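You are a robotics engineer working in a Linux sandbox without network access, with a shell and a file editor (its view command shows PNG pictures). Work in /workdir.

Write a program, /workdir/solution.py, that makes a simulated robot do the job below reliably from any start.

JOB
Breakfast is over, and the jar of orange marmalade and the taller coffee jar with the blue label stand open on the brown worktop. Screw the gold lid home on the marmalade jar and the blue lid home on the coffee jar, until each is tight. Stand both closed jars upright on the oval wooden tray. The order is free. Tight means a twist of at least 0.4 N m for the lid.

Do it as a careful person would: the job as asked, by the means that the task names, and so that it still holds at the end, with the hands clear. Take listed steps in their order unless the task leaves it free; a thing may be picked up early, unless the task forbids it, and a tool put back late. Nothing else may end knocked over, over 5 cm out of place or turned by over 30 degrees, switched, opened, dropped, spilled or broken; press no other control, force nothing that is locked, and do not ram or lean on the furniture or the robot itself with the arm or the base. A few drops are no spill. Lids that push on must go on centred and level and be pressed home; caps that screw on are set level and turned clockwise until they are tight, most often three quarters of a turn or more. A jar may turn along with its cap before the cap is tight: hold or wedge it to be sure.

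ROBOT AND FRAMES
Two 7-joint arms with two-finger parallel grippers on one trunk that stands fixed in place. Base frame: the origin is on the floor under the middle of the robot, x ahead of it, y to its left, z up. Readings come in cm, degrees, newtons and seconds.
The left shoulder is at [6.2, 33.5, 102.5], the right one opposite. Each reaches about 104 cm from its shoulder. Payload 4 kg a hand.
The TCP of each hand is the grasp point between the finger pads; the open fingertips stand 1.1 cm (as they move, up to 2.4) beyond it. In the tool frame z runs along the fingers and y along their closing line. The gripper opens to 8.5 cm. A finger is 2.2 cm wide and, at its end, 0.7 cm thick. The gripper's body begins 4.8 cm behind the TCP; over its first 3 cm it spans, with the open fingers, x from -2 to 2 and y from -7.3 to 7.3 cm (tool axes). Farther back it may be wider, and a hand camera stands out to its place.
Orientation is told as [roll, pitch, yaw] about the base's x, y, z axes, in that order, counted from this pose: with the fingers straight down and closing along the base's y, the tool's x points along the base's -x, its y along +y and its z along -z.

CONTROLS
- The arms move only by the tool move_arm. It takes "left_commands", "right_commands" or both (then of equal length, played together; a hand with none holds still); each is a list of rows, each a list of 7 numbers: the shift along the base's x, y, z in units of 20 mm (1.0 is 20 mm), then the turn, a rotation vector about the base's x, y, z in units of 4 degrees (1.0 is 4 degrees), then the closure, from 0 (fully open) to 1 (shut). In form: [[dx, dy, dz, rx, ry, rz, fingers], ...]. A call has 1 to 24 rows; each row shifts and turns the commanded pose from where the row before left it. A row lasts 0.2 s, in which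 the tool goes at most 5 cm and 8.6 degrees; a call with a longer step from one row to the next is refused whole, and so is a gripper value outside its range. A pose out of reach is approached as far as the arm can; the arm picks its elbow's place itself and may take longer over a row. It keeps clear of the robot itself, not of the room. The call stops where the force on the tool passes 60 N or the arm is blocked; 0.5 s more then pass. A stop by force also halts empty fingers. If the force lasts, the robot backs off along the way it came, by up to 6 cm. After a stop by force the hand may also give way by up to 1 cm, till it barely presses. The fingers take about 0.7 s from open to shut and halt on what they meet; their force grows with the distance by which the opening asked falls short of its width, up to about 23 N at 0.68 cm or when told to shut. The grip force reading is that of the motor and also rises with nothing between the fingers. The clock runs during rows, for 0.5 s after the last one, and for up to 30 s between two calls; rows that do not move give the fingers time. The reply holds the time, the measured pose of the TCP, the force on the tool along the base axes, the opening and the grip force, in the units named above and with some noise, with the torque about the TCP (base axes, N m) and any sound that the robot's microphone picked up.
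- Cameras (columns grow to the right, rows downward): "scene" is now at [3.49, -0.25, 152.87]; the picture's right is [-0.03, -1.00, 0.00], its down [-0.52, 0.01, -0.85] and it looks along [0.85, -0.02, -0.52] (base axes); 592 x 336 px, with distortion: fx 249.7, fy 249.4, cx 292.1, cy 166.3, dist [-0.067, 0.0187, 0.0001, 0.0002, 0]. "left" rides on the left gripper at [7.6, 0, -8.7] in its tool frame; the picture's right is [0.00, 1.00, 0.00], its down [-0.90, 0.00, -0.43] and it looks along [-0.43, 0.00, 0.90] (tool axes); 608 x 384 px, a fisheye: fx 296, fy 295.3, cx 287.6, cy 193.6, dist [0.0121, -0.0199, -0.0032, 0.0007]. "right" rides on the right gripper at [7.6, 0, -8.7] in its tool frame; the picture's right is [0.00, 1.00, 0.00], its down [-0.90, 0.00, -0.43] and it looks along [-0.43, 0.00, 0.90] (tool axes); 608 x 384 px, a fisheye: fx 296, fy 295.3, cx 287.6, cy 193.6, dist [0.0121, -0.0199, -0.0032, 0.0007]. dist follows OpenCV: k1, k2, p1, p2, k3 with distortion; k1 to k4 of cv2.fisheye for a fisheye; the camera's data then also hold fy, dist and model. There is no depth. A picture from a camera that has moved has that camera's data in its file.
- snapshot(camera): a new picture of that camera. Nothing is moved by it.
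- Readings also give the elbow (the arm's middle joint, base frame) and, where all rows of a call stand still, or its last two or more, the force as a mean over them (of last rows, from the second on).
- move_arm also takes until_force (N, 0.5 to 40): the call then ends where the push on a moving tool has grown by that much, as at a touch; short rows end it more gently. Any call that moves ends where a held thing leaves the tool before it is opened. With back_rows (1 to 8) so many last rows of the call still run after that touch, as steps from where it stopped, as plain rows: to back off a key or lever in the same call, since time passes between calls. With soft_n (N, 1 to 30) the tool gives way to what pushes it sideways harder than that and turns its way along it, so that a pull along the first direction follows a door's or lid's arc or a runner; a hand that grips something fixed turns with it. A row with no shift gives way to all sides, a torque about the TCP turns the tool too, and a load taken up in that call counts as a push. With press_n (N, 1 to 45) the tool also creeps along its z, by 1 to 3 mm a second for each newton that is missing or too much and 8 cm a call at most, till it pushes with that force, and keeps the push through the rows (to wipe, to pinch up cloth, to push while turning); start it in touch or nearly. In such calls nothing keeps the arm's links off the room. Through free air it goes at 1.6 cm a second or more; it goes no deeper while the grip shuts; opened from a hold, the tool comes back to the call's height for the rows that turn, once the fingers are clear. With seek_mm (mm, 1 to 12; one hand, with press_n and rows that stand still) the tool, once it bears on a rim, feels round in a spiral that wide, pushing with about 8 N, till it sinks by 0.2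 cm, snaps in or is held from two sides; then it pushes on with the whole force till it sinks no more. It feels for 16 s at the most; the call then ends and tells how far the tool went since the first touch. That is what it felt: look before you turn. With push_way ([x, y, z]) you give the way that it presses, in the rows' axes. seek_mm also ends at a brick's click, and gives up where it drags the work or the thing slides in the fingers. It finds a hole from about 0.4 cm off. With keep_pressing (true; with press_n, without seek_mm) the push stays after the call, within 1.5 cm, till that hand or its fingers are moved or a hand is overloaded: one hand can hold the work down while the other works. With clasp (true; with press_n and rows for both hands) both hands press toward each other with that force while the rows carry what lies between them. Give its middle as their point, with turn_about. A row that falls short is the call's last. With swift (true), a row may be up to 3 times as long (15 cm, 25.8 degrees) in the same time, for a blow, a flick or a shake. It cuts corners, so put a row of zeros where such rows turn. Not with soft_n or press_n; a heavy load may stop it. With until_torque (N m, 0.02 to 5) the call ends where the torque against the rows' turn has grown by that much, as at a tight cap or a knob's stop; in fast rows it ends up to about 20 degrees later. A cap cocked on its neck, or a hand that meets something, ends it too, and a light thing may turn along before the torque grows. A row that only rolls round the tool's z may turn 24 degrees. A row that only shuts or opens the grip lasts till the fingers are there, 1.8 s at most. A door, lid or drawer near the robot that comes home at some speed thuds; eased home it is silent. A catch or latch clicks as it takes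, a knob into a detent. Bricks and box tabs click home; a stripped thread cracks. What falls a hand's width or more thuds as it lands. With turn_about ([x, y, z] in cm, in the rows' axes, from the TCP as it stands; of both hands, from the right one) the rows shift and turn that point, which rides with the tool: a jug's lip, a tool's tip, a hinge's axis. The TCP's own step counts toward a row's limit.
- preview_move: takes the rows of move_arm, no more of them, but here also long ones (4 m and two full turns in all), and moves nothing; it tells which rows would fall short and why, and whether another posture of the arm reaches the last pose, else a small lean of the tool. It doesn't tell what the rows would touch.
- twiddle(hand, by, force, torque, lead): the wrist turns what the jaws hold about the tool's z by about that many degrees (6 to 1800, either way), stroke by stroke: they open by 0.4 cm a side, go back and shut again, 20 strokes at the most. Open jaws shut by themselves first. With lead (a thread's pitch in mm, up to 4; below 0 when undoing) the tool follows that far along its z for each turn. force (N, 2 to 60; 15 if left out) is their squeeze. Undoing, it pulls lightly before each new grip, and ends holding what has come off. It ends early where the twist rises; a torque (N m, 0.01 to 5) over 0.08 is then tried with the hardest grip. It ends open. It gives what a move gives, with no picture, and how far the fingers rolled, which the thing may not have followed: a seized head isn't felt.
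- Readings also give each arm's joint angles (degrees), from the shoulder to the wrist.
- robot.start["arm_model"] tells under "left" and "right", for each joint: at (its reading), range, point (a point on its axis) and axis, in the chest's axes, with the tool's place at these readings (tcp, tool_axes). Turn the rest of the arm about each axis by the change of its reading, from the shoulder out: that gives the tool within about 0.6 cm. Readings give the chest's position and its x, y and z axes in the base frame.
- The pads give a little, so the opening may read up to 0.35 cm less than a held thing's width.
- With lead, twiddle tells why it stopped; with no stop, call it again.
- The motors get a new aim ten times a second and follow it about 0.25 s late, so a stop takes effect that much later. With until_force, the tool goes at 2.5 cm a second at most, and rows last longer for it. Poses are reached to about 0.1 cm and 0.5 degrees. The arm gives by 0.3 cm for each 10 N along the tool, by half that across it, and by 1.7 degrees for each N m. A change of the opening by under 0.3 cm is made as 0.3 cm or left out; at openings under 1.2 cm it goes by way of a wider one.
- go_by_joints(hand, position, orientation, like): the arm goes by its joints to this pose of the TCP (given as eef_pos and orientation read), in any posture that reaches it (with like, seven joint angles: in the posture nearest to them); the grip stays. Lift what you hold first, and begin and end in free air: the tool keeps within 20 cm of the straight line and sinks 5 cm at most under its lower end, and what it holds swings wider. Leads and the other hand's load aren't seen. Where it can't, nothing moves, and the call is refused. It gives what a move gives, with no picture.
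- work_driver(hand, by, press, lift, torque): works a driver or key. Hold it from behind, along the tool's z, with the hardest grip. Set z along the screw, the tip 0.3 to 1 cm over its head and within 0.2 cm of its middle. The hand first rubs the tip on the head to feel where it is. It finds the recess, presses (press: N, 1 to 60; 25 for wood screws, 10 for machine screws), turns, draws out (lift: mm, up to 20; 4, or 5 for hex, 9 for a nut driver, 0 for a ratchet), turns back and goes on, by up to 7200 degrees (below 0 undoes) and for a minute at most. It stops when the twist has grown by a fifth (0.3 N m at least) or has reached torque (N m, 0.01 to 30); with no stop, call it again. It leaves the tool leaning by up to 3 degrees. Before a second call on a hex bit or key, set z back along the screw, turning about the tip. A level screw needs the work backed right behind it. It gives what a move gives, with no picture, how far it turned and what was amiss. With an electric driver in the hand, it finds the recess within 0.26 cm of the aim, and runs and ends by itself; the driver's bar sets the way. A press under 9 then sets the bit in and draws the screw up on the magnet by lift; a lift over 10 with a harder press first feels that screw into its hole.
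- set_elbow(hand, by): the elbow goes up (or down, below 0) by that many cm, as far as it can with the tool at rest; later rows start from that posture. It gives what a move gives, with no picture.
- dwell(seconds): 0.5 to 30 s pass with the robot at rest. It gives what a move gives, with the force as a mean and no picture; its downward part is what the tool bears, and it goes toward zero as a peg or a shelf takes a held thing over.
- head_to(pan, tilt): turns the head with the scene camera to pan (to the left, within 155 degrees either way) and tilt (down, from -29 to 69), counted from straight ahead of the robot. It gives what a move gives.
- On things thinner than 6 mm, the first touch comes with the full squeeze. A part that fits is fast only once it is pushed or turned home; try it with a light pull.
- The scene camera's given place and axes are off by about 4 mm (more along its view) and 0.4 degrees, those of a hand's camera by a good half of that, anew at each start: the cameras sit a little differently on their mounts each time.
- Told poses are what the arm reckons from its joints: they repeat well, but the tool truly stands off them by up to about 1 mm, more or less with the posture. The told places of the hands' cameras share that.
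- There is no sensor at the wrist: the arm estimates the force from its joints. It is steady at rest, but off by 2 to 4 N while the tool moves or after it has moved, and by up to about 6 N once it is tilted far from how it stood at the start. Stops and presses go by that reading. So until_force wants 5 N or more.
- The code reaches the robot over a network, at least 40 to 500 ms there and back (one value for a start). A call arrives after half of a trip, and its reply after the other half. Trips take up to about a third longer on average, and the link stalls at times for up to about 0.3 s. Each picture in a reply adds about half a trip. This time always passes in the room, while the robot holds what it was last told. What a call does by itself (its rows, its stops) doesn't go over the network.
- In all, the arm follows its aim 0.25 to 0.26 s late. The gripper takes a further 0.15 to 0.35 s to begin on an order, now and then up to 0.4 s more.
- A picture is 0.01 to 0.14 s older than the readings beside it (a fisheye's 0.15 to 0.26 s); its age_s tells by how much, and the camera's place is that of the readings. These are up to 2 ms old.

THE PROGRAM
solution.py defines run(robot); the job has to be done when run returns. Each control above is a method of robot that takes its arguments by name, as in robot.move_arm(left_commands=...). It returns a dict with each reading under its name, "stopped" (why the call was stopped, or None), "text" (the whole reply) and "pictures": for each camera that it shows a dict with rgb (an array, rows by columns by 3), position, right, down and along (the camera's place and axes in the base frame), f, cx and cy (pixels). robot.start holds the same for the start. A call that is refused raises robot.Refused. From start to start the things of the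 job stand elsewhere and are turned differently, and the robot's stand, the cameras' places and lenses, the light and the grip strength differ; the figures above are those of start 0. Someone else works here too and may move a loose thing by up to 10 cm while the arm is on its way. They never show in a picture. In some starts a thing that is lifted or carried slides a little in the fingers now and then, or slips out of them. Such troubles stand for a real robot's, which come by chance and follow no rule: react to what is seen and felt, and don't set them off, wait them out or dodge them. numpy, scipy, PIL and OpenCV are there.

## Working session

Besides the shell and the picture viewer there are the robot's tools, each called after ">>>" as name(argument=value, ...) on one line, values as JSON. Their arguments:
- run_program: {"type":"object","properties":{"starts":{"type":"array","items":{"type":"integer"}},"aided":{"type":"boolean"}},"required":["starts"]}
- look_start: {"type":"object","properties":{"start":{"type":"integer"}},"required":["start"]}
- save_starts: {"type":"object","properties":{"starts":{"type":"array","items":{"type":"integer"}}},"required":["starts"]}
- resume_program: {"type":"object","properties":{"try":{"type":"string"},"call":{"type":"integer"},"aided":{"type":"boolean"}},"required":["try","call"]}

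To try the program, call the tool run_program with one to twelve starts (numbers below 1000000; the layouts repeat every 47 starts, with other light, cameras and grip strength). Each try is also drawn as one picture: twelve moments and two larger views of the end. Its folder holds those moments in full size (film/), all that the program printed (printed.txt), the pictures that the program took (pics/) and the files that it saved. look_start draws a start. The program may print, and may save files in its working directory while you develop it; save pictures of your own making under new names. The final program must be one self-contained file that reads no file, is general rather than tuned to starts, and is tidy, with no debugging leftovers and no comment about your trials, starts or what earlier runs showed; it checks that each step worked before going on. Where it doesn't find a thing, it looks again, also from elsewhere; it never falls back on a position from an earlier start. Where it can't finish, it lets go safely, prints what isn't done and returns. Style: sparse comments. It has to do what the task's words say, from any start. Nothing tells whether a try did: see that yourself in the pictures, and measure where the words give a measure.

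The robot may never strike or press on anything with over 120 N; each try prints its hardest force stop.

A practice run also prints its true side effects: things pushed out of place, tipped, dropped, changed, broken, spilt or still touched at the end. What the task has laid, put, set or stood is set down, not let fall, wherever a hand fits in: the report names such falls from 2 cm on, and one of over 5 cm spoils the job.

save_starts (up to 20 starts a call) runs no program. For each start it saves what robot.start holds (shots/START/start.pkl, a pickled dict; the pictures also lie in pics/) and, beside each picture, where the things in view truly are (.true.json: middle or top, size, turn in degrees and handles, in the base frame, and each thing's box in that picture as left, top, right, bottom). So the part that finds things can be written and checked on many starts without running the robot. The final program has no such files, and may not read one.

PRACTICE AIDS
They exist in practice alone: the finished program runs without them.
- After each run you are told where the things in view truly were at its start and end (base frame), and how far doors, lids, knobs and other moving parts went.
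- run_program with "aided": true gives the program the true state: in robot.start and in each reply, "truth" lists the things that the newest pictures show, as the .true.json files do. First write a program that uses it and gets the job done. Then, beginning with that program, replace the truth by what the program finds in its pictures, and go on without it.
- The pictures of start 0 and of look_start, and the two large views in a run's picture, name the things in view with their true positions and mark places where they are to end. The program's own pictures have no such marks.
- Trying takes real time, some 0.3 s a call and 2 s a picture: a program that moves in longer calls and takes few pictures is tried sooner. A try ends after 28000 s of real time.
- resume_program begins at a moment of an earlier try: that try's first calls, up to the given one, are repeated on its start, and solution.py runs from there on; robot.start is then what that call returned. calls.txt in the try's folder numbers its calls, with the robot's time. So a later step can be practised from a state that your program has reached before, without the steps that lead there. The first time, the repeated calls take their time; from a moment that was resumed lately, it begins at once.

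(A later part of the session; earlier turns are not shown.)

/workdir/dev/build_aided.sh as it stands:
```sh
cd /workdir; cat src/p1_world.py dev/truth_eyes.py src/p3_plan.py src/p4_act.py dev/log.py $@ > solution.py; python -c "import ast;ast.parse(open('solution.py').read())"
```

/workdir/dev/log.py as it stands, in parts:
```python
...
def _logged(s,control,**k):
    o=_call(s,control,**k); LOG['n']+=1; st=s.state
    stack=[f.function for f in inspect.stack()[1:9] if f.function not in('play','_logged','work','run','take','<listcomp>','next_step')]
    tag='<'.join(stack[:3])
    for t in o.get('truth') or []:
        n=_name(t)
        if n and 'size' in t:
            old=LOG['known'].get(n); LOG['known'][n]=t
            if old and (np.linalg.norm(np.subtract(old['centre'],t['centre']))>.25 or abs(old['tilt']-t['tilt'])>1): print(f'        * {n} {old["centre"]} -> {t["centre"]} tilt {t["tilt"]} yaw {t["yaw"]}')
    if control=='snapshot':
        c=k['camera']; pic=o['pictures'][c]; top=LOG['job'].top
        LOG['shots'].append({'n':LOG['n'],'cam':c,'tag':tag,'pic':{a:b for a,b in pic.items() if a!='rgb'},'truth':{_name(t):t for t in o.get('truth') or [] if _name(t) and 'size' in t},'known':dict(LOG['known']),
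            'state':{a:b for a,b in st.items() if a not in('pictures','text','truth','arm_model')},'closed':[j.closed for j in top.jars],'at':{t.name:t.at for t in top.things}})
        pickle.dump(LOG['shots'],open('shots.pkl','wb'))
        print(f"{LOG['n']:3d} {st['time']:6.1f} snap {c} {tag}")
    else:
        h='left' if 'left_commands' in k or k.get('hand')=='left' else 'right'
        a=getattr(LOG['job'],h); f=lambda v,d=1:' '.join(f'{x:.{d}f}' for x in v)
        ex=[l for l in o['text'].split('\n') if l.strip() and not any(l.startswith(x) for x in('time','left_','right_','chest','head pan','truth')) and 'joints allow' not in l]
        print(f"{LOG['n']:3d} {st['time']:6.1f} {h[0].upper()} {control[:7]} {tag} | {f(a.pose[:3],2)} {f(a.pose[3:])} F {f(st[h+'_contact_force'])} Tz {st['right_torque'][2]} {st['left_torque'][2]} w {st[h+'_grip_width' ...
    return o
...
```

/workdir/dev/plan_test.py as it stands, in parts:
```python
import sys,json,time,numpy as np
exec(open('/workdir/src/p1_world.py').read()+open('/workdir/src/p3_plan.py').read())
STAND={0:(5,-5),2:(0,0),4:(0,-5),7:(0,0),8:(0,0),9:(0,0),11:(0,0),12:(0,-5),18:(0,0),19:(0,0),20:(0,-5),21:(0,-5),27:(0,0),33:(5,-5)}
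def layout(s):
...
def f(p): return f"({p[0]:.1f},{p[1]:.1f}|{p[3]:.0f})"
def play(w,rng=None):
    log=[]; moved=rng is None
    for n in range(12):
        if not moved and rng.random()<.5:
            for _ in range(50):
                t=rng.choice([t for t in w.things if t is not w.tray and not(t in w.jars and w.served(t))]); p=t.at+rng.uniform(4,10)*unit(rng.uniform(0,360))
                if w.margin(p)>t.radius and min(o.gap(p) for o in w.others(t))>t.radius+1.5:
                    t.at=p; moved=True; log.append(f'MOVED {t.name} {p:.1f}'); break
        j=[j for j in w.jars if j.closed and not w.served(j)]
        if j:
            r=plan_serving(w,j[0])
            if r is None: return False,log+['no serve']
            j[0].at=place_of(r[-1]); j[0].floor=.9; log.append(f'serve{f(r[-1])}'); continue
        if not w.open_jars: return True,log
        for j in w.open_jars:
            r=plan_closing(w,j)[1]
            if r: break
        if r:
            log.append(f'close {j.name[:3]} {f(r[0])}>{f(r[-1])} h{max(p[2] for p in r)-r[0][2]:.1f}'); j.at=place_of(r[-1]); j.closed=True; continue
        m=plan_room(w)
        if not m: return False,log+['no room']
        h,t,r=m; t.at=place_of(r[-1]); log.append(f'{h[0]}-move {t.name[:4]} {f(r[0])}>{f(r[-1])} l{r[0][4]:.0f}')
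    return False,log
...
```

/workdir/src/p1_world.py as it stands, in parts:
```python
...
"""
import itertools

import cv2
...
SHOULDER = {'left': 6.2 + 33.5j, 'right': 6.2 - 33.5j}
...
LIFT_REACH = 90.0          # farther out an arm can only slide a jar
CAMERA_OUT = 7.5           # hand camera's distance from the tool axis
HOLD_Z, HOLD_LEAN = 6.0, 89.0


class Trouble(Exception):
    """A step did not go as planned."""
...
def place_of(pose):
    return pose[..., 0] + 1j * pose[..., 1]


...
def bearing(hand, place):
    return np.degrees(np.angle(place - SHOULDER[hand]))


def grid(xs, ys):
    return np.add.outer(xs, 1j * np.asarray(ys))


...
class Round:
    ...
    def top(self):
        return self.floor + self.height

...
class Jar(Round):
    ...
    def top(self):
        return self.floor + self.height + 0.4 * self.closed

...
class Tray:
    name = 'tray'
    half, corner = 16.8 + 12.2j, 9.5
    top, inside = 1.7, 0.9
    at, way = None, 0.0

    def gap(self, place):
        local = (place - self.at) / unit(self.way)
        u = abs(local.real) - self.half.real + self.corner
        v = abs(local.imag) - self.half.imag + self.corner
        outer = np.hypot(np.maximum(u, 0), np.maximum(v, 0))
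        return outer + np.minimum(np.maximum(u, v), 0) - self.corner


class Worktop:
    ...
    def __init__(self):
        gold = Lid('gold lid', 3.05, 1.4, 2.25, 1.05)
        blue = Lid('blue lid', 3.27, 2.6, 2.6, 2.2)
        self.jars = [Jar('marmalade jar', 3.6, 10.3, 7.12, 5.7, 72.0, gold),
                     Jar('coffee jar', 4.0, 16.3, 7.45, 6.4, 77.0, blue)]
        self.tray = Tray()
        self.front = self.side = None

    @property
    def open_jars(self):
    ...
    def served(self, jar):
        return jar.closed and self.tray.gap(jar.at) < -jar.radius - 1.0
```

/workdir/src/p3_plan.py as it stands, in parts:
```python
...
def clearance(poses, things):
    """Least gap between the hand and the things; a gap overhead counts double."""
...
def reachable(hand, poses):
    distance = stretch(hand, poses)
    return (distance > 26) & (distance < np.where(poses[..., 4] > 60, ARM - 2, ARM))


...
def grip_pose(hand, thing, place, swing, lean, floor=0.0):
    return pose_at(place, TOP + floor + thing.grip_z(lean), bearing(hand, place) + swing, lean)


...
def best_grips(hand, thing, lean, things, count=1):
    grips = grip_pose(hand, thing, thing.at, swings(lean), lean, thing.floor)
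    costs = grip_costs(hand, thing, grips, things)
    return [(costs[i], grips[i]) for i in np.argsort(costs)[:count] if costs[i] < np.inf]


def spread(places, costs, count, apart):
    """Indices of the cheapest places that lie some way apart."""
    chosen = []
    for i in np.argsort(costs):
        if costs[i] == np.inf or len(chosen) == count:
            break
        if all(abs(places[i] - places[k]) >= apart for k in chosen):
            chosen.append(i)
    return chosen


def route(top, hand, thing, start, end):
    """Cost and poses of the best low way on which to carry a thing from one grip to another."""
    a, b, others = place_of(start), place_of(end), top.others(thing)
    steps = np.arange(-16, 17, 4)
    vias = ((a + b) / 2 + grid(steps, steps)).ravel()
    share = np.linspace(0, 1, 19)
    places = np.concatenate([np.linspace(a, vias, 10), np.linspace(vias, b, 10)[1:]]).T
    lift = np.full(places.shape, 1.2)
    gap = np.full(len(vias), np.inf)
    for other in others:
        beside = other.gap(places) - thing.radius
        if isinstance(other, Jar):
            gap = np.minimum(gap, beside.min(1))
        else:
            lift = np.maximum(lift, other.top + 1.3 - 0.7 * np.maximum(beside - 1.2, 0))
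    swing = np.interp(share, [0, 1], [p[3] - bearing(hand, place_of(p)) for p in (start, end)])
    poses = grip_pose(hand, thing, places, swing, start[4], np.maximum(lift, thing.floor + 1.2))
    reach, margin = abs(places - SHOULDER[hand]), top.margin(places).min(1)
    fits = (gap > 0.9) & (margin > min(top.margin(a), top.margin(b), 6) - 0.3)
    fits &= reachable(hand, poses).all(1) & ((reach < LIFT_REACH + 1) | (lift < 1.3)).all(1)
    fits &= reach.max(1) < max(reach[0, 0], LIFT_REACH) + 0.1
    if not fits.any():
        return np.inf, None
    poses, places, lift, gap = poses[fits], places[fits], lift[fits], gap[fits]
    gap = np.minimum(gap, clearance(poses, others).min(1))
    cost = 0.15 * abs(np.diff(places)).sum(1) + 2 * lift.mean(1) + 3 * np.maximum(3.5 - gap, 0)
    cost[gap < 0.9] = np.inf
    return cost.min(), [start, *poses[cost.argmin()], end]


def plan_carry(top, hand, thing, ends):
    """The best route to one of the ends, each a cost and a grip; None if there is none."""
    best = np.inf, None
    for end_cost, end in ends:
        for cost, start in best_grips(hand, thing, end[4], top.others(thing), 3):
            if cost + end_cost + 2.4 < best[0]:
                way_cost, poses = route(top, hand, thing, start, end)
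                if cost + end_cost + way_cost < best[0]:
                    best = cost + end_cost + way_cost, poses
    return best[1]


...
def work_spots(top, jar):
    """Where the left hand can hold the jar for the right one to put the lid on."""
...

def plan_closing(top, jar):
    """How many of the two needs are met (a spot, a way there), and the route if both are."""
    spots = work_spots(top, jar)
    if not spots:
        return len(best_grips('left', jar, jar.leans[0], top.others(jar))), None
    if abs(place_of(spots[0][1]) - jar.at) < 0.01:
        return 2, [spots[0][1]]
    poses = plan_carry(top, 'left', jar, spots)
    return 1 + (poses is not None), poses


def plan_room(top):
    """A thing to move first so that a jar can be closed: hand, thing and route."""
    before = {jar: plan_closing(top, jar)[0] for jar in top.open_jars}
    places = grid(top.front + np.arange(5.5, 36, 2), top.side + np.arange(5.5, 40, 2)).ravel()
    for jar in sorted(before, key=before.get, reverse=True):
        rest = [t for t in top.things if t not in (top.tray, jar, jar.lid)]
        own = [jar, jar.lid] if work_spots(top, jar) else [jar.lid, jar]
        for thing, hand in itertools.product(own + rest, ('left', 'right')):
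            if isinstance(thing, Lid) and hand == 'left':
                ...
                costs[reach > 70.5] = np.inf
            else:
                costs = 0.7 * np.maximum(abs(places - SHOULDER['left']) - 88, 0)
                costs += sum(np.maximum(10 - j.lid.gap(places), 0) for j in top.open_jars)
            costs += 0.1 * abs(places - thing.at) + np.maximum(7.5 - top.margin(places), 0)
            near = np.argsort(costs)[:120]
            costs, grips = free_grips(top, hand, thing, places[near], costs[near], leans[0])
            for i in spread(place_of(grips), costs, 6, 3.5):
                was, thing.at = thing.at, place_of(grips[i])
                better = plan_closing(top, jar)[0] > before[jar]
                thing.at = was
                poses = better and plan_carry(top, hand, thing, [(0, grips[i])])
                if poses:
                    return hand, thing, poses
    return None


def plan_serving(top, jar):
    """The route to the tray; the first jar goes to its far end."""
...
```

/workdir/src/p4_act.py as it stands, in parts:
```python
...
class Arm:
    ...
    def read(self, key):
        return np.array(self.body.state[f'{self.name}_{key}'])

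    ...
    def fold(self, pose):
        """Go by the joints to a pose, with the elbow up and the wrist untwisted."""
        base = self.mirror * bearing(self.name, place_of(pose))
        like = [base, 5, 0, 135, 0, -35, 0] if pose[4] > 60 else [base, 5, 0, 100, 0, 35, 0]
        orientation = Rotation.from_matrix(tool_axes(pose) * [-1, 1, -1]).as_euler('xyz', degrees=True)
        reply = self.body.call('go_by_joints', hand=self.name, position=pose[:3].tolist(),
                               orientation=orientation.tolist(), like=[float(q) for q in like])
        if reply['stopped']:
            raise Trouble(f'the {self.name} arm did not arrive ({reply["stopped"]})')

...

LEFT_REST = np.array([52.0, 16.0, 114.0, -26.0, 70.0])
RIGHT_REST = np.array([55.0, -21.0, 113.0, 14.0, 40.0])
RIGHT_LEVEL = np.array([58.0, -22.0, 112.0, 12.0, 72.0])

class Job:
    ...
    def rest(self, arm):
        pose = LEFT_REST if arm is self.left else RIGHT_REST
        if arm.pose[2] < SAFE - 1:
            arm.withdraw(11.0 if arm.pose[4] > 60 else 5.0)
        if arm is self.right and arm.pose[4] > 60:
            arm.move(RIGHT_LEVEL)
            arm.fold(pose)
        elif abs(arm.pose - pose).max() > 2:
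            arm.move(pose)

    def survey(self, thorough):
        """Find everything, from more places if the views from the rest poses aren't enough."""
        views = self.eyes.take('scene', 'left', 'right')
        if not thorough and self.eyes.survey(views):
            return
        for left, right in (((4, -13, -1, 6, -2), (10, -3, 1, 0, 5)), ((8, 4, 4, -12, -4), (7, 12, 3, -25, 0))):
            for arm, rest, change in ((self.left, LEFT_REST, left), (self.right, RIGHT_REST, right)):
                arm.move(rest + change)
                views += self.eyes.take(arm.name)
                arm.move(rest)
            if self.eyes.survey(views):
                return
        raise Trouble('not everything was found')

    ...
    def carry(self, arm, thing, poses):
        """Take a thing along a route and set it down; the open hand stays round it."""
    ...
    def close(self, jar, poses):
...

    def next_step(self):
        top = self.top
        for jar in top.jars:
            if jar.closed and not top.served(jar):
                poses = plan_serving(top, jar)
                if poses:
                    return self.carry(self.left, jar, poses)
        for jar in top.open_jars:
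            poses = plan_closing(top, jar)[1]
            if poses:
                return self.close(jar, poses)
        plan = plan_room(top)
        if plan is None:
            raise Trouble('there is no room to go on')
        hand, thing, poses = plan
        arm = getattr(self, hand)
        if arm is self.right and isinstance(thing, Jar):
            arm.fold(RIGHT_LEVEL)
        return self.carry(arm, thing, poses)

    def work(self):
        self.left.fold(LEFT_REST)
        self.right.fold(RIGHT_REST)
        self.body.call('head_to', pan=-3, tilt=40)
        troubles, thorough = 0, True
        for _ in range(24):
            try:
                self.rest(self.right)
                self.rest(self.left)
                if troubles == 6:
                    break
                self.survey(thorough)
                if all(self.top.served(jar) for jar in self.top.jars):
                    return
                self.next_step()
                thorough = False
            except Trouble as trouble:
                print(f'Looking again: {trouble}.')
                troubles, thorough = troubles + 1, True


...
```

View /workdir/runs/018_start2/film.png

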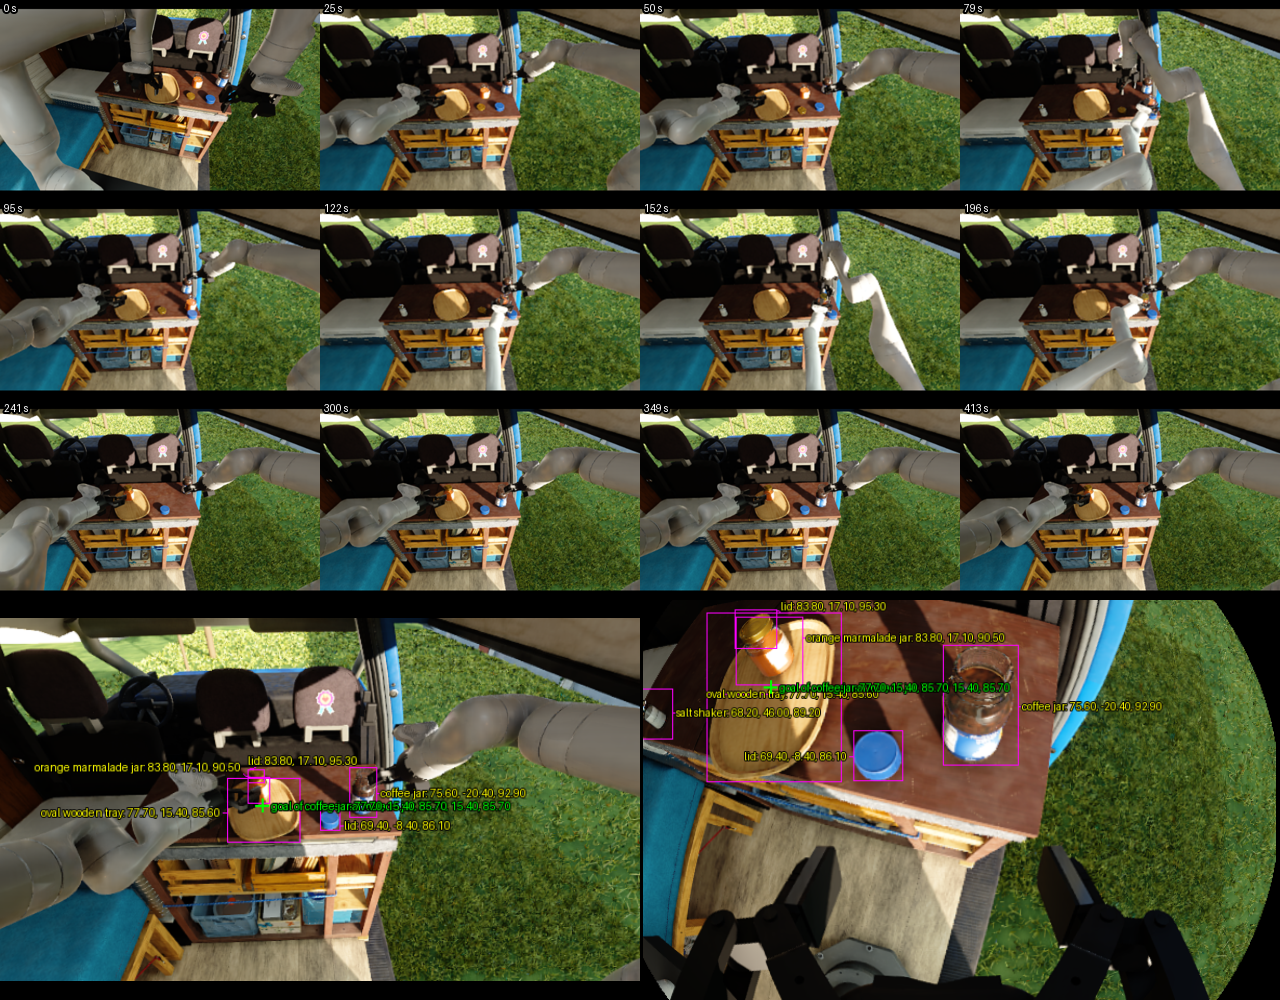

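```bash
cd /workdir && python - <<'E'
p='/workdir/src/p3_plan.py'; s=open(p).read()
old=s[s.index('def route('):s.index('def plan_carry(')]
new='''def route(top, hand, thing, start, end):
    """Cost and poses of the best low way on which to carry a thing from one grip to another."""
    a, b, others = place_of(start), place_of(end), top.others(thing)
    steps = np.arange(-14, 15, 3.5)
    bends = grid(steps, steps).ravel()
    near_a, near_b = a + bends, b + bends
    first = np.concatenate([near_a, np.repeat(near_a, len(bends))[::7], near_b])
    second = np.concatenate([near_a, np.tile(near_b, len(bends))[::7], near_b])
    corners = np.stack(np.broadcast_arrays(a, first, second, b), 1)
    lengths = np.cumsum(abs(np.diff(corners, prepend=a)), 1)
    share = np.linspace(0, 1, int(abs(b - a) / 1.5) + 10)
    places = np.array([np.interp(share * s[-1], s, c) for s, c in zip(lengths, corners)])

    lift = np.full(places.shape, LOW_LIFT)
    gap = np.full(len(places), np.inf)
    for other in others:
        beside = other.gap(places) - thing.radius
        if other is top.tray or (top.cramped and isinstance(other, Lid)):
            lift = np.maximum(lift, other.top + HIGH_LIFT - 0.8 * np.maximum(beside - 1, 0))
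        else:
            gap = np.minimum(gap, beside.min(1) + 0.3 * isinstance(other, Lid))
    swing = np.interp(share, [0, 1], [p[3] - bearing(hand, place_of(p)) for p in (start, end)])
    poses = grip_pose(hand, thing, places, swing, start[4], lift)
    reach, margin = abs(places - SHOULDER[hand]), top.margin(places)
    fits = (gap > 0.9) & (margin.min(1) > min(top.margin(a), top.margin(b), 5) - 0.3)
    fits &= reachable(hand, poses).all(1) & ((reach < LIFT_REACH + 1) | (lift == LOW_LIFT)).all(1)
    fits &= reach.max(1) < max(reach[0, 0], LIFT_REACH) + 0.1
    cost = 0.15 * lengths[:, -1] + 2 * lift.mean(1) + np.maximum(8 - margin, 0).mean(1)
    order = np.argsort(cost + 3 * np.maximum(3.5 - gap, 0))
    order = order[fits[order]]
    order = np.append(order[:30], order[30::6])
    if not len(order):
        return np.inf, None
    gap = np.minimum(gap[order], clearance(poses[order], others).min(1))
    cost = np.where(gap > 0.9, cost[order] + 3 * np.maximum(3.5 - gap, 0), np.inf)
    return cost.min(), [start, *poses[order[cost.argmin()]], end]


'''
s=s.replace(old,new)
old=s[s.index('def plan_closing('):s.index('def plan_room(')]
new='''def plan_closing(top, jar):
    """How many of the two needs are met (a spot, ways to and from it), and the route if both are."""
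    spots = work_spots(top, jar)
    if not spots:
        return len(best_grips('left', jar, jar.leans[0], top.others(jar))), None
    there = abs(place_of(spots[0][1]) - jar.at) < 0.01
    poses = [spots[0][1]] if there else plan_carry(top, 'left', jar, spots)
    if poses:
        with supposing(jar, at=place_of(poses[-1]), closed=True):
            if plan_serving(top, jar):
                return 2, poses
    return 1, None


'''
s=s.replace(old,new)
s=s.replace('''                was, thing.at = thing.at, place_of(grips[i])
                better = plan_closing(top, jar)[0] > before[jar]
                thing.at = was
''','''                with supposing(thing, at=place_of(grips[i])):
                    better = plan_closing(top, jar)[0] > before[jar]
''')
s=s.replace('''def spread(''','''@contextlib.contextmanager
def supposing(thing, **state):
    was = dict(vars(thing))
    vars(thing).update(state)
    yield
    vars(thing).update(was)


def spread(''')
s+='''

def plan_step(top):
    """What to do next: the hand, the thing, its route and whether a lid then goes on."""
    for top.cramped in (False, True):
        for jar in top.jars:
            poses = jar.closed and not top.served(jar) and plan_serving(top, jar)
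            if poses:
                return 'left', jar, poses, False
        for jar in top.open_jars:
            poses = plan_closing(top, jar)[1]
            if poses:
                return 'left', jar, poses, True
        move = plan_room(top)
        if move:
            return *move, False
    raise Trouble('there is no room to go on')
'''
open(p,'w').write(s)
p='/workdir/src/p1_world.py'; s=open(p).read()
s=s.replace("import itertools\n","import contextlib\nimport itertools\n")
s=s.replace("HOLD_Z, HOLD_LEAN = 6.0, 89.0\n","HOLD_Z, HOLD_LEAN = 6.0, 89.0\nLOW_LIFT, HIGH_LIFT = 1.2, 2.0   # carrying height over the worktop, and over what is crossed\n")
s=s.replace("top, inside = 1.7, 0.9","top, inside = 1.7, 0.6")
s=s.replace("        self.front = self.side = None\n","        self.front = self.side = None\n        self.cramped = False       # things may be carried over the lids\n")
open(p,'w').write(s)
p='/workdir/src/p4_act.py'; s=open(p).read()
old=s[s.index('    def next_step(self):'):s.index('    def work(self):')]
new='''    def next_step(self):
        hand, thing, poses, closing = plan_step(self.top)
        arm = getattr(self, hand)
        if closing:
            return self.close(thing, poses)
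        if arm is self.right and isinstance(thing, Jar):
            arm.fold(RIGHT_LEVEL)
        return self.carry(arm, thing, poses)

'''
s=s.replace(old,new)
s=s.replace("LEFT_REST = np.array([52.0, 16.0, 114.0, -26.0, 70.0])","LEFT_REST = np.array([63.0, 19.0, 110.0, -22.0, 77.0])")
s=s.replace("RIGHT_LEVEL = np.array([58.0, -22.0, 112.0, 12.0, 72.0])","RIGHT_LEVEL = np.array([63.0, -22.0, 110.0, 12.0, 77.0])")
s=s.replace("like = [base, 5, 0, 135, 0, -35, 0] if","like = [base, 20, 0, 130, 0, -45, 0] if")
s=s.replace('''            arm.move(pose)

''','''            arm.move(pose)
        if abs(arm.read('joint angles')[2]) > 12:
            arm.fold(pose)

''')
s=s.replace("(((4, -13, -1, 6, -2), (10, -3, 1, 0, 5)), ((8, 4, 4, -12, -4), (7, 12, 3, -25, 0)))","(((-3, -14, 0, -6, 0), (10, -3, 1, 0, 5)), ((8, 0, 2, -20, -3), (7, 8, 3, -25, 0)))")
open(p,'w').write(s)
p='/workdir/dev/plan_test.py'; s=open(p).read()
old=s[s.index("        j=[j for j in w.jars if j.closed and not"):s.index("    return False,log\nif __name__")]
new='''        if all(w.served(j) for j in w.jars): return True,log
        try: h,t,r,c=plan_step(w)
        except Trouble: return False,log+['no room']
        t.at=place_of(r[-1]); t.floor=.6*(w.tray.gap(t.at)<0)
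        if c: t.closed=True
        log.append(f"{'!'*w.cramped}{'CLOSE' if c else h[0]} {t.name[:4]} {f(r[0])}>{f(r[-1])}"+(f' l{r[0][4]:.0f}' if 0<r[0][4]<60 else ''))
'''
open(p,'w').write(s.replace(old,new).replace('STAND={0:(5,-5),2:(0,0)','STAND={0:(5,-5),2:(5,0)'))
p='/workdir/dev/log.py'; s=open(p).read()
s=s.replace("'next_step')]","'next_step','<module>','_run_code','_run_module_as_main','main')]").replace(", *ex)",", *[e[:110] for e in ex])")
open(p,'w').write(s)
E
python dev/plan_test.py
```

```text
0 True 3.1s front 64 side -37 r blue (72.0,-24.0|-22)>(71.5,-27.3|5); CLOSE marm (86.3,-18.7|-33)>(69.1,-19.7|-16); l marm (69.1,-19.7|-40)>(90.0,8.0|-17); r blue (71.5,-27.3|5)>(71.5,-13.3|17); r coff (93.9,-32.3|1)>(73.5,-27.3|5); CLOSE coff (73.5,-27.3|-42)>(69.5,-26.3|-35); l coff (69.5,-26.3|-43)>(78.0,8.0|-20)
1 True 0.7s front 59 side -32 CLOSE marm (91.9,-9.0|-26)>(64.1,-26.7|-46); l marm (64.1,-26.7|-46)>(82.0,13.0|-15); CLOSE coff (85.6,-26.1|-37)>(64.5,-6.8|-35); l coff (64.5,-6.8|-35)>(71.5,10.0|-20)
2 True 2.3s front 64 side -32 r blue (72.0,-19.0|-3)>(71.5,-14.3|61); r gold (73.0,-6.0|46)>(69.5,-4.3|57) l12; CLOSE marm (85.6,-9.8|-29)>(72.6,-23.2|-24); l marm (72.6,-23.2|-24)>(83.7,16.9|-12); r coff (90.6,-27.8|4)>(85.5,-2.3|21); CLOSE coff (85.5,-2.3|-24)>(69.5,-26.3|-35); l coff (69.5,-26.3|-43)>(71.7,13.9|-17)
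3 True 2.1s front 49 side -32 r gold (58.0,-6.0|118)>(54.5,3.7|23); CLOSE marm (82.3,-9.1|-61)>(54.1,-9.3|-26); l marm (54.1,-9.3|-58)>(79.8,13.1|-15); CLOSE coff (67.6,-9.9|-35)>(61.5,-6.8|-36); l coff (61.5,-6.8|-36)>(69.3,10.1|-20)
4 True 2.7s front 59 side -37 r blue (67.0,-24.0|24)>(66.5,-19.3|58); CLOSE coff (83.3,-27.1|-38)>(68.0,-31.3|-14); l coff (68.0,-31.3|-46)>(80.3,11.0|-17); r marm (96.0,-19.3|9)>(82.5,-9.3|18); CLOSE marm (82.5,-9.3|-29)>(67.6,-28.2|-37); l marm (67.6,-28.2|-45)>(68.3,11.0|-20)
5 True 2.4s front 64 side -32 r blue (72.0,-19.0|12)>(71.5,-14.3|61); CLOSE coff (85.9,-26.5|-29)>(69.5,-26.3|-35); l coff (69.5,-26.3|-43)>(86.3,15.0|-13); r gold (73.0,-6.0|22)>(69.5,-6.3|23) l12; CLOSE marm (95.0,-9.7|-26)>(72.6,-25.7|-34); l marm (72.6,-25.7|-42)>(74.3,18.0|-13)
6 True 1.7s front 54 side -32 l coff (72.6,-11.9|-34)>(83.5,-0.3|-24); CLOSE marm (83.9,-12.3|1)>(59.1,-26.7|-49); l marm (59.1,-26.7|-49)>(82.8,19.7|-10); CLOSE coff (83.5,-0.3|-16)>(63.0,-4.3|-34); l coff (63.0,-4.3|-34)>(72.3,16.7|-14)
7 True 0.8s front 59 side -32 CLOSE marm (92.3,-11.3|-27)>(64.1,-26.7|-46); l marm (64.1,-26.7|-46)>(84.0,15.5|-13); CLOSE coff (85.7,-26.3|-37)>(64.5,-6.8|-35); l coff (64.5,-6.8|-35)>(72.0,12.5|-18)
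8 True 1.2s front 59 side -32 CLOSE marm (79.0,-11.5|-32)>(64.1,-26.7|-46); l marm (64.1,-26.7|-46)>(82.9,14.2|-14); r coff (94.9,-24.5|6)>(82.5,-8.3|18); CLOSE coff (82.5,-8.3|-29)>(64.5,-6.8|-35); l coff (64.5,-6.8|-35)>(72.4,15.7|-15)
9 True 1.1s front 59 side -32 CLOSE marm (82.7,-7.4|-28)>(64.1,-26.7|-46); l marm (64.1,-26.7|-46)>(93.8,15.6|-12); r coff (92.9,-23.0|7)>(82.5,-8.3|18); CLOSE coff (82.5,-8.3|-29)>(64.5,-6.8|-35); l coff (64.5,-6.8|-35)>(84.8,8.1|-10)
10 True 0.9s front 59 side -32 CLOSE marm (89.5,-14.9|-30)>(64.1,-26.7|-46); l marm (64.1,-26.7|-46)>(91.0,12.3|-14); CLOSE coff (84.8,-26.4|-37)>(64.5,-6.8|-35); l coff (64.5,-6.8|-35)>(79.0,12.3|-16)
11 True 0.8s front 59 side -32 CLOSE marm (84.6,-0.8|-24)>(64.1,-26.7|-46); l marm (64.1,-26.7|-46)>(85.2,16.9|-12); CLOSE coff (94.0,-14.5|-29)>(64.5,-6.8|-35); l coff (64.5,-6.8|-35)>(74.7,13.9|-16)
12 True 3.1s front 59 side -37 r blue (67.0,-24.0|39)>(66.5,-19.3|58); CLOSE coff (83.9,-24.4|-37)>(68.0,-31.3|-14); l coff (68.0,-31.3|-46)>(88.4,13.1|-14); r marm (95.1,-16.7|11)>(80.5,-15.3|14); CLOSE marm (80.5,-15.3|-33)>(67.6,-28.2|-37); l marm (67.6,-28.2|-45)>(85.4,-1.9|-24)
13 True 1.0s front 54 side -32 CLOSE marm (77.6,-13.7|-33)>(59.1,-26.7|-49); l marm (59.1,-26.7|-49)>(75.9,21.8|-10); CLOSE coff (78.7,-27.7|-40)>(63.0,-4.3|-34); l coff (63.0,-4.3|-34)>(72.9,8.3|-13)
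14 True 0.9s front 59 side -32 CLOSE marm (88.0,-9.0|-27)>(64.1,-26.7|-46); l marm (64.1,-26.7|-46)>(93.2,15.1|-12); CLOSE coff (87.2,-21.2|-34)>(64.5,-6.8|-35); l coff (64.5,-6.8|-35)>(81.2,12.1|-16)
15 True 0.8s front 59 side -32 CLOSE marm (82.3,-7.8|-28)>(66.1,-26.7|-37); l marm (66.1,-26.7|-37)>(86.4,21.5|-9); CLOSE coff (88.6,-18.6|-32)>(64.5,-6.8|-35); l coff (64.5,-6.8|-35)>(83.4,8.0|-18)
16 True 1.6s front 59 side -32 r gold (68.0,-6.0|39)>(66.5,-2.3|72); CLOSE marm (93.6,-11.6|-35)>(64.1,-11.8|-14); l marm (64.1,-11.8|-38)>(85.0,13.0|-15); CLOSE coff (76.9,-19.0|-61)>(64.5,-6.8|-35); l coff (64.5,-6.8|-35)>(73.0,13.0|-17)
17 True 2.9s front 59 side -37 r gold (68.0,-11.0|35)>(70.5,-15.3|46); CLOSE marm (80.8,-15.6|-33)>(64.1,-6.8|-35); l marm (64.1,-6.8|-35)>(85.0,8.0|-18); r coff (95.6,-18.3|10)>(80.5,-13.3|15); CLOSE coff (80.5,-13.3|-32)>(66.5,-11.8|-37); l coff (66.5,-11.8|-37)>(73.0,8.0|-21)
18 True 1.9s front 59 side -32 r blue (67.0,-19.0|-3)>(64.5,-14.3|42) l36; CLOSE coff (76.3,-20.8|-46)>(65.5,-26.3|-21); l coff (65.5,-26.3|-45)>(85.0,13.0|-15); CLOSE marm (90.0,-18.6|-32)>(66.1,-24.7|-44); l marm (66.1,-24.7|-44)>(73.0,13.0|-17)
19 True 2.1s front 59 side -32 r gold (68.0,-6.0|24)>(66.5,-2.3|57); CLOSE marm (86.9,-7.3|-27)>(64.1,-11.8|-14); l marm (64.1,-11.8|-38)>(82.7,18.1|-11); CLOSE coff (78.9,-23.1|-70)>(64.5,-6.8|-35); l coff (64.5,-6.8|-35)>(70.7,15.1|-16)
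20 True 3.4s front 59 side -37 r gold (68.0,-11.0|20)>(66.5,-1.3|28); CLOSE marm (76.5,-31.0|-67)>(67.6,-14.3|-22); l marm (67.6,-14.3|-38)>(92.7,10.9|-15); r coff (89.2,-25.3|6)>(80.5,-13.3|15); CLOSE coff (80.5,-13.3|-32)>(65.5,-9.3|-36); l coff (65.5,-9.3|-36)>(80.7,7.9|-19)
21 True 4.6s front 59 side -37 r blue (67.0,-24.0|9)>(72.5,-19.3|-33); r coff (93.3,-32.3|1)>(66.5,-29.3|-20); CLOSE coff (66.5,-29.3|-46)>(66.5,-29.3|-46); l coff (66.5,-29.3|-46)>(76.0,17.1|-13); r marm (96.9,-14.4|12)>(82.5,-11.3|16); CLOSE marm (82.5,-11.3|-30)>(67.6,-28.2|-37); l marm (67.6,-28.2|-45)>(73.0,2.1|-25)
22 True 2.8s front 59 side -32 r blue (67.0,-19.0|-17)>(66.5,-14.3|63); CLOSE coff (81.7,-11.3|-31)>(65.5,-26.3|-29); l coff (65.5,-26.3|-45)>(85.0,13.0|-15); r marm (91.7,-23.1|7)>(78.5,-16.3|13); CLOSE marm (78.5,-16.3|-35)>(66.1,-24.7|-44); l marm (66.1,-24.7|-44)>(73.0,13.0|-17)
23 True 2.3s front 59 side -32 r gold (68.0,-6.0|24)>(66.5,-0.3|29); CLOSE marm (93.8,-6.9|-25)>(64.1,-11.8|-30); l marm (64.1,-11.8|-38)>(93.0,19.9|-9); CLOSE coff (79.0,-25.2|-71)>(64.5,-6.8|-35); l coff (64.5,-6.8|-35)>(81.0,19.9|-10)
24 True 3.3s front 54 side -37 r blue (62.0,-24.0|10)>(59.5,-19.3|39) l36; CLOSE coff (71.2,-21.9|-64)>(59.5,-31.3|-27); l coff (59.5,-31.3|-51)>(76.5,11.5|-17); CLOSE marm (84.7,-27.3|-38)>(62.6,-24.7|-30); l marm (62.6,-24.7|-46)>(64.5,8.5|-7)
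25 True 2.0s front 64 side -37 r gold (73.0,-11.0|34)>(69.5,-3.3|26); CLOSE marm (89.1,-10.7|-52)>(69.1,-14.3|-13); l marm (69.1,-14.3|-37)>(93.2,13.4|-13); r blue (72.0,-24.0|38)>(69.5,-9.3|21); CLOSE coff (88.6,-22.2|-34)>(70.5,-26.3|-35); l coff (70.5,-26.3|-43)>(82.7,10.4|-17)
26 False 7.9s front 64 side -32 r blue (72.0,-19.0|12)>(71.5,-14.3|61); !r coff (98.8,-22.2|7)>(73.5,-24.3|8); r marm (89.1,-7.0|2)>(89.5,-6.3|10); CLOSE coff (73.5,-24.3|-17)>(69.5,-26.3|-35); l coff (69.5,-26.3|-43)>(92.3,12.2|-14); no room
27 True 0.9s front 59 side -32 CLOSE marm (93.2,-9.1|-26)>(64.1,-26.7|-46); l marm (64.1,-26.7|-46)>(82.0,13.0|-15); r coff (91.7,-21.6|8)>(82.5,-8.3|18); CLOSE coff (82.5,-8.3|-29)>(64.5,-6.8|-35); l coff (64.5,-6.8|-35)>(71.5,10.0|-20)
28 True 2.2s front 59 side -32 r gold (68.0,-6.0|24)>(66.5,-0.3|29); CLOSE marm (86.2,-7.4|-27)>(64.1,-11.8|-30); l marm (64.1,-11.8|-38)>(86.9,16.5|-12); CLOSE coff (81.0,-22.6|-53)>(64.5,-6.8|-35); l coff (64.5,-6.8|-35)>(74.9,19.5|-12)
29 True 1.0s front 59 side -32 r marm (95.7,-13.8|-4)>(84.5,-6.3|19); CLOSE marm (84.5,-6.3|-19)>(64.1,-26.7|-46); l marm (64.1,-26.7|-46)>(82.0,13.0|-15); CLOSE coff (85.5,-28.7|-38)>(64.5,-6.8|-35); l coff (64.5,-6.8|-35)>(71.5,10.0|-20)
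30 True 2.2s front 54 side -32 r gold (63.0,-6.0|26)>(61.5,-0.3|31); CLOSE marm (90.0,-9.2|-51)>(59.1,-11.8|-33); l marm (59.1,-11.8|-41)>(86.5,13.4|-14); CLOSE coff (77.5,-14.5|-34)>(63.0,-4.3|-34); l coff (63.0,-4.3|-34)>(74.5,13.4|-16)
31 True 2.3s front 59 side -32 r blue (67.0,-19.0|13)>(66.5,-14.3|63); CLOSE coff (81.1,-6.7|-28)>(65.5,-26.3|-29); l coff (65.5,-26.3|-45)>(85.1,17.3|-12); CLOSE marm (93.1,-8.4|-26)>(67.6,-23.2|-43); l marm (67.6,-23.2|-43)>(73.1,17.3|-14)
32 True 1.1s front 59 side -32 CLOSE marm (94.2,-5.6|-24)>(64.1,-26.7|-46); l marm (64.1,-26.7|-46)>(85.0,18.4|-11); r coff (88.8,-27.7|4)>(82.5,-8.3|18); CLOSE coff (82.5,-8.3|-29)>(64.5,-6.8|-35); l coff (64.5,-6.8|-35)>(73.0,15.4|-15)
33 True 2.0s front 64 side -37 r blue (72.0,-24.0|8)>(71.5,-19.3|57); r coff (90.1,-22.7|7)>(79.5,-29.3|3); CLOSE coff (79.5,-29.3|-25)>(69.5,-30.3|-29); l coff (69.5,-30.3|-45)>(92.0,7.4|-17); r marm (100.9,-12.6|12)>(73.5,-23.3|9); CLOSE marm (73.5,-23.3|-40)>(69.1,-30.7|-46); l marm (69.1,-30.7|-46)>(80.0,4.4|-22)
34 True 1.8s front 64 side -32 r blue (72.0,-19.0|102)>(71.5,-14.3|61); CLOSE coff (78.0,-28.0|-33)>(69.5,-26.3|-35); l coff (69.5,-26.3|-43)>(79.7,21.9|-9); r gold (73.0,-6.0|54)>(69.5,-6.3|23) l12; r marm (99.0,-25.6|5)>(81.5,-12.3|16); CLOSE marm (81.5,-12.3|-31)>(70.1,-25.7|-43); l marm (70.1,-25.7|-43)>(76.7,8.4|-12)
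35 True 0.9s front 54 side -32 CLOSE marm (72.7,-24.9|-57)>(59.1,-26.7|-49); l marm (59.1,-26.7|-49)>(80.0,13.0|-16); CLOSE coff (84.6,-23.9|-36)>(63.0,-6.8|-35); l coff (63.0,-6.8|-35)>(69.5,11.5|-19)
36 True 0.7s front 59 side -32 CLOSE marm (82.8,-10.5|-30)>(64.1,-26.7|-46); l marm (64.1,-26.7|-46)>(82.0,13.0|-15); CLOSE coff (82.3,-27.9|-47)>(64.5,-6.8|-35); l coff (64.5,-6.8|-35)>(71.5,10.0|-20)
```

```bash
cd /workdir && python - <<'E'
p='/workdir/src/p3_plan.py'; s=open(p).read()
old=s[s.index('def plan_closing('):s.index('def plan_room(')]
new='''def plan_closing(top, jar):
    """How many needs are met (a spot, a grip, ways to and from the spot), and the route if all are."""
    spots, grips = work_spots(top, jar), best_grips('left', jar, jar.leans[0], top.others(jar))
    if not (spots and grips):
        return bool(spots) + bool(grips), None
    there = abs(place_of(spots[0][1]) - jar.at) < 0.01
    poses = [spots[0][1]] if there else plan_carry(top, 'left', jar, spots)
    if poses:
        with supposing(jar, at=place_of(poses[-1]), closed=True):
            if plan_serving(top, jar):
                return 3, poses
    return 2, None


'''
open(p,'w').write(s.replace(old,new))
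E
python dev/plan_test.py | grep -E "False|!|^26|^2 "; sh dev/build_aided.sh
```

```text
2 True 3.8s front 64 side -32 r gold (73.0,-6.0|46)>(69.5,-6.3|39) l12; r blue (72.0,-19.0|-3)>(75.5,-22.3|84); CLOSE marm (85.6,-9.8|-29)>(69.1,-17.7|-15); l marm (69.1,-17.7|-39)>(83.7,16.9|-12); r blue (75.5,-22.3|24)>(69.5,-8.3|22); r coff (90.6,-27.8|4)>(75.5,-20.3|11); CLOSE coff (75.5,-20.3|-14)>(69.5,-24.3|-34); l coff (69.5,-24.3|-42)>(71.7,13.9|-17)
26 True 4.8s front 64 side -32 r gold (73.0,-6.0|22)>(69.5,-6.3|23) l12; r blue (72.0,-19.0|12)>(71.5,-16.3|60); r marm (89.1,-7.0|18)>(83.5,-4.3|21); CLOSE marm (83.5,-4.3|-26)>(70.1,-25.7|-43); l marm (70.1,-25.7|-43)>(92.3,12.2|-14); r coff (98.8,-22.2|7)>(81.5,-4.3|21); r blue (71.5,-16.3|-0)>(69.5,-8.3|157); CLOSE coff (81.5,-4.3|-27)>(69.5,-24.3|-34); l coff (69.5,-24.3|-42)>(80.3,15.2|-14)
```

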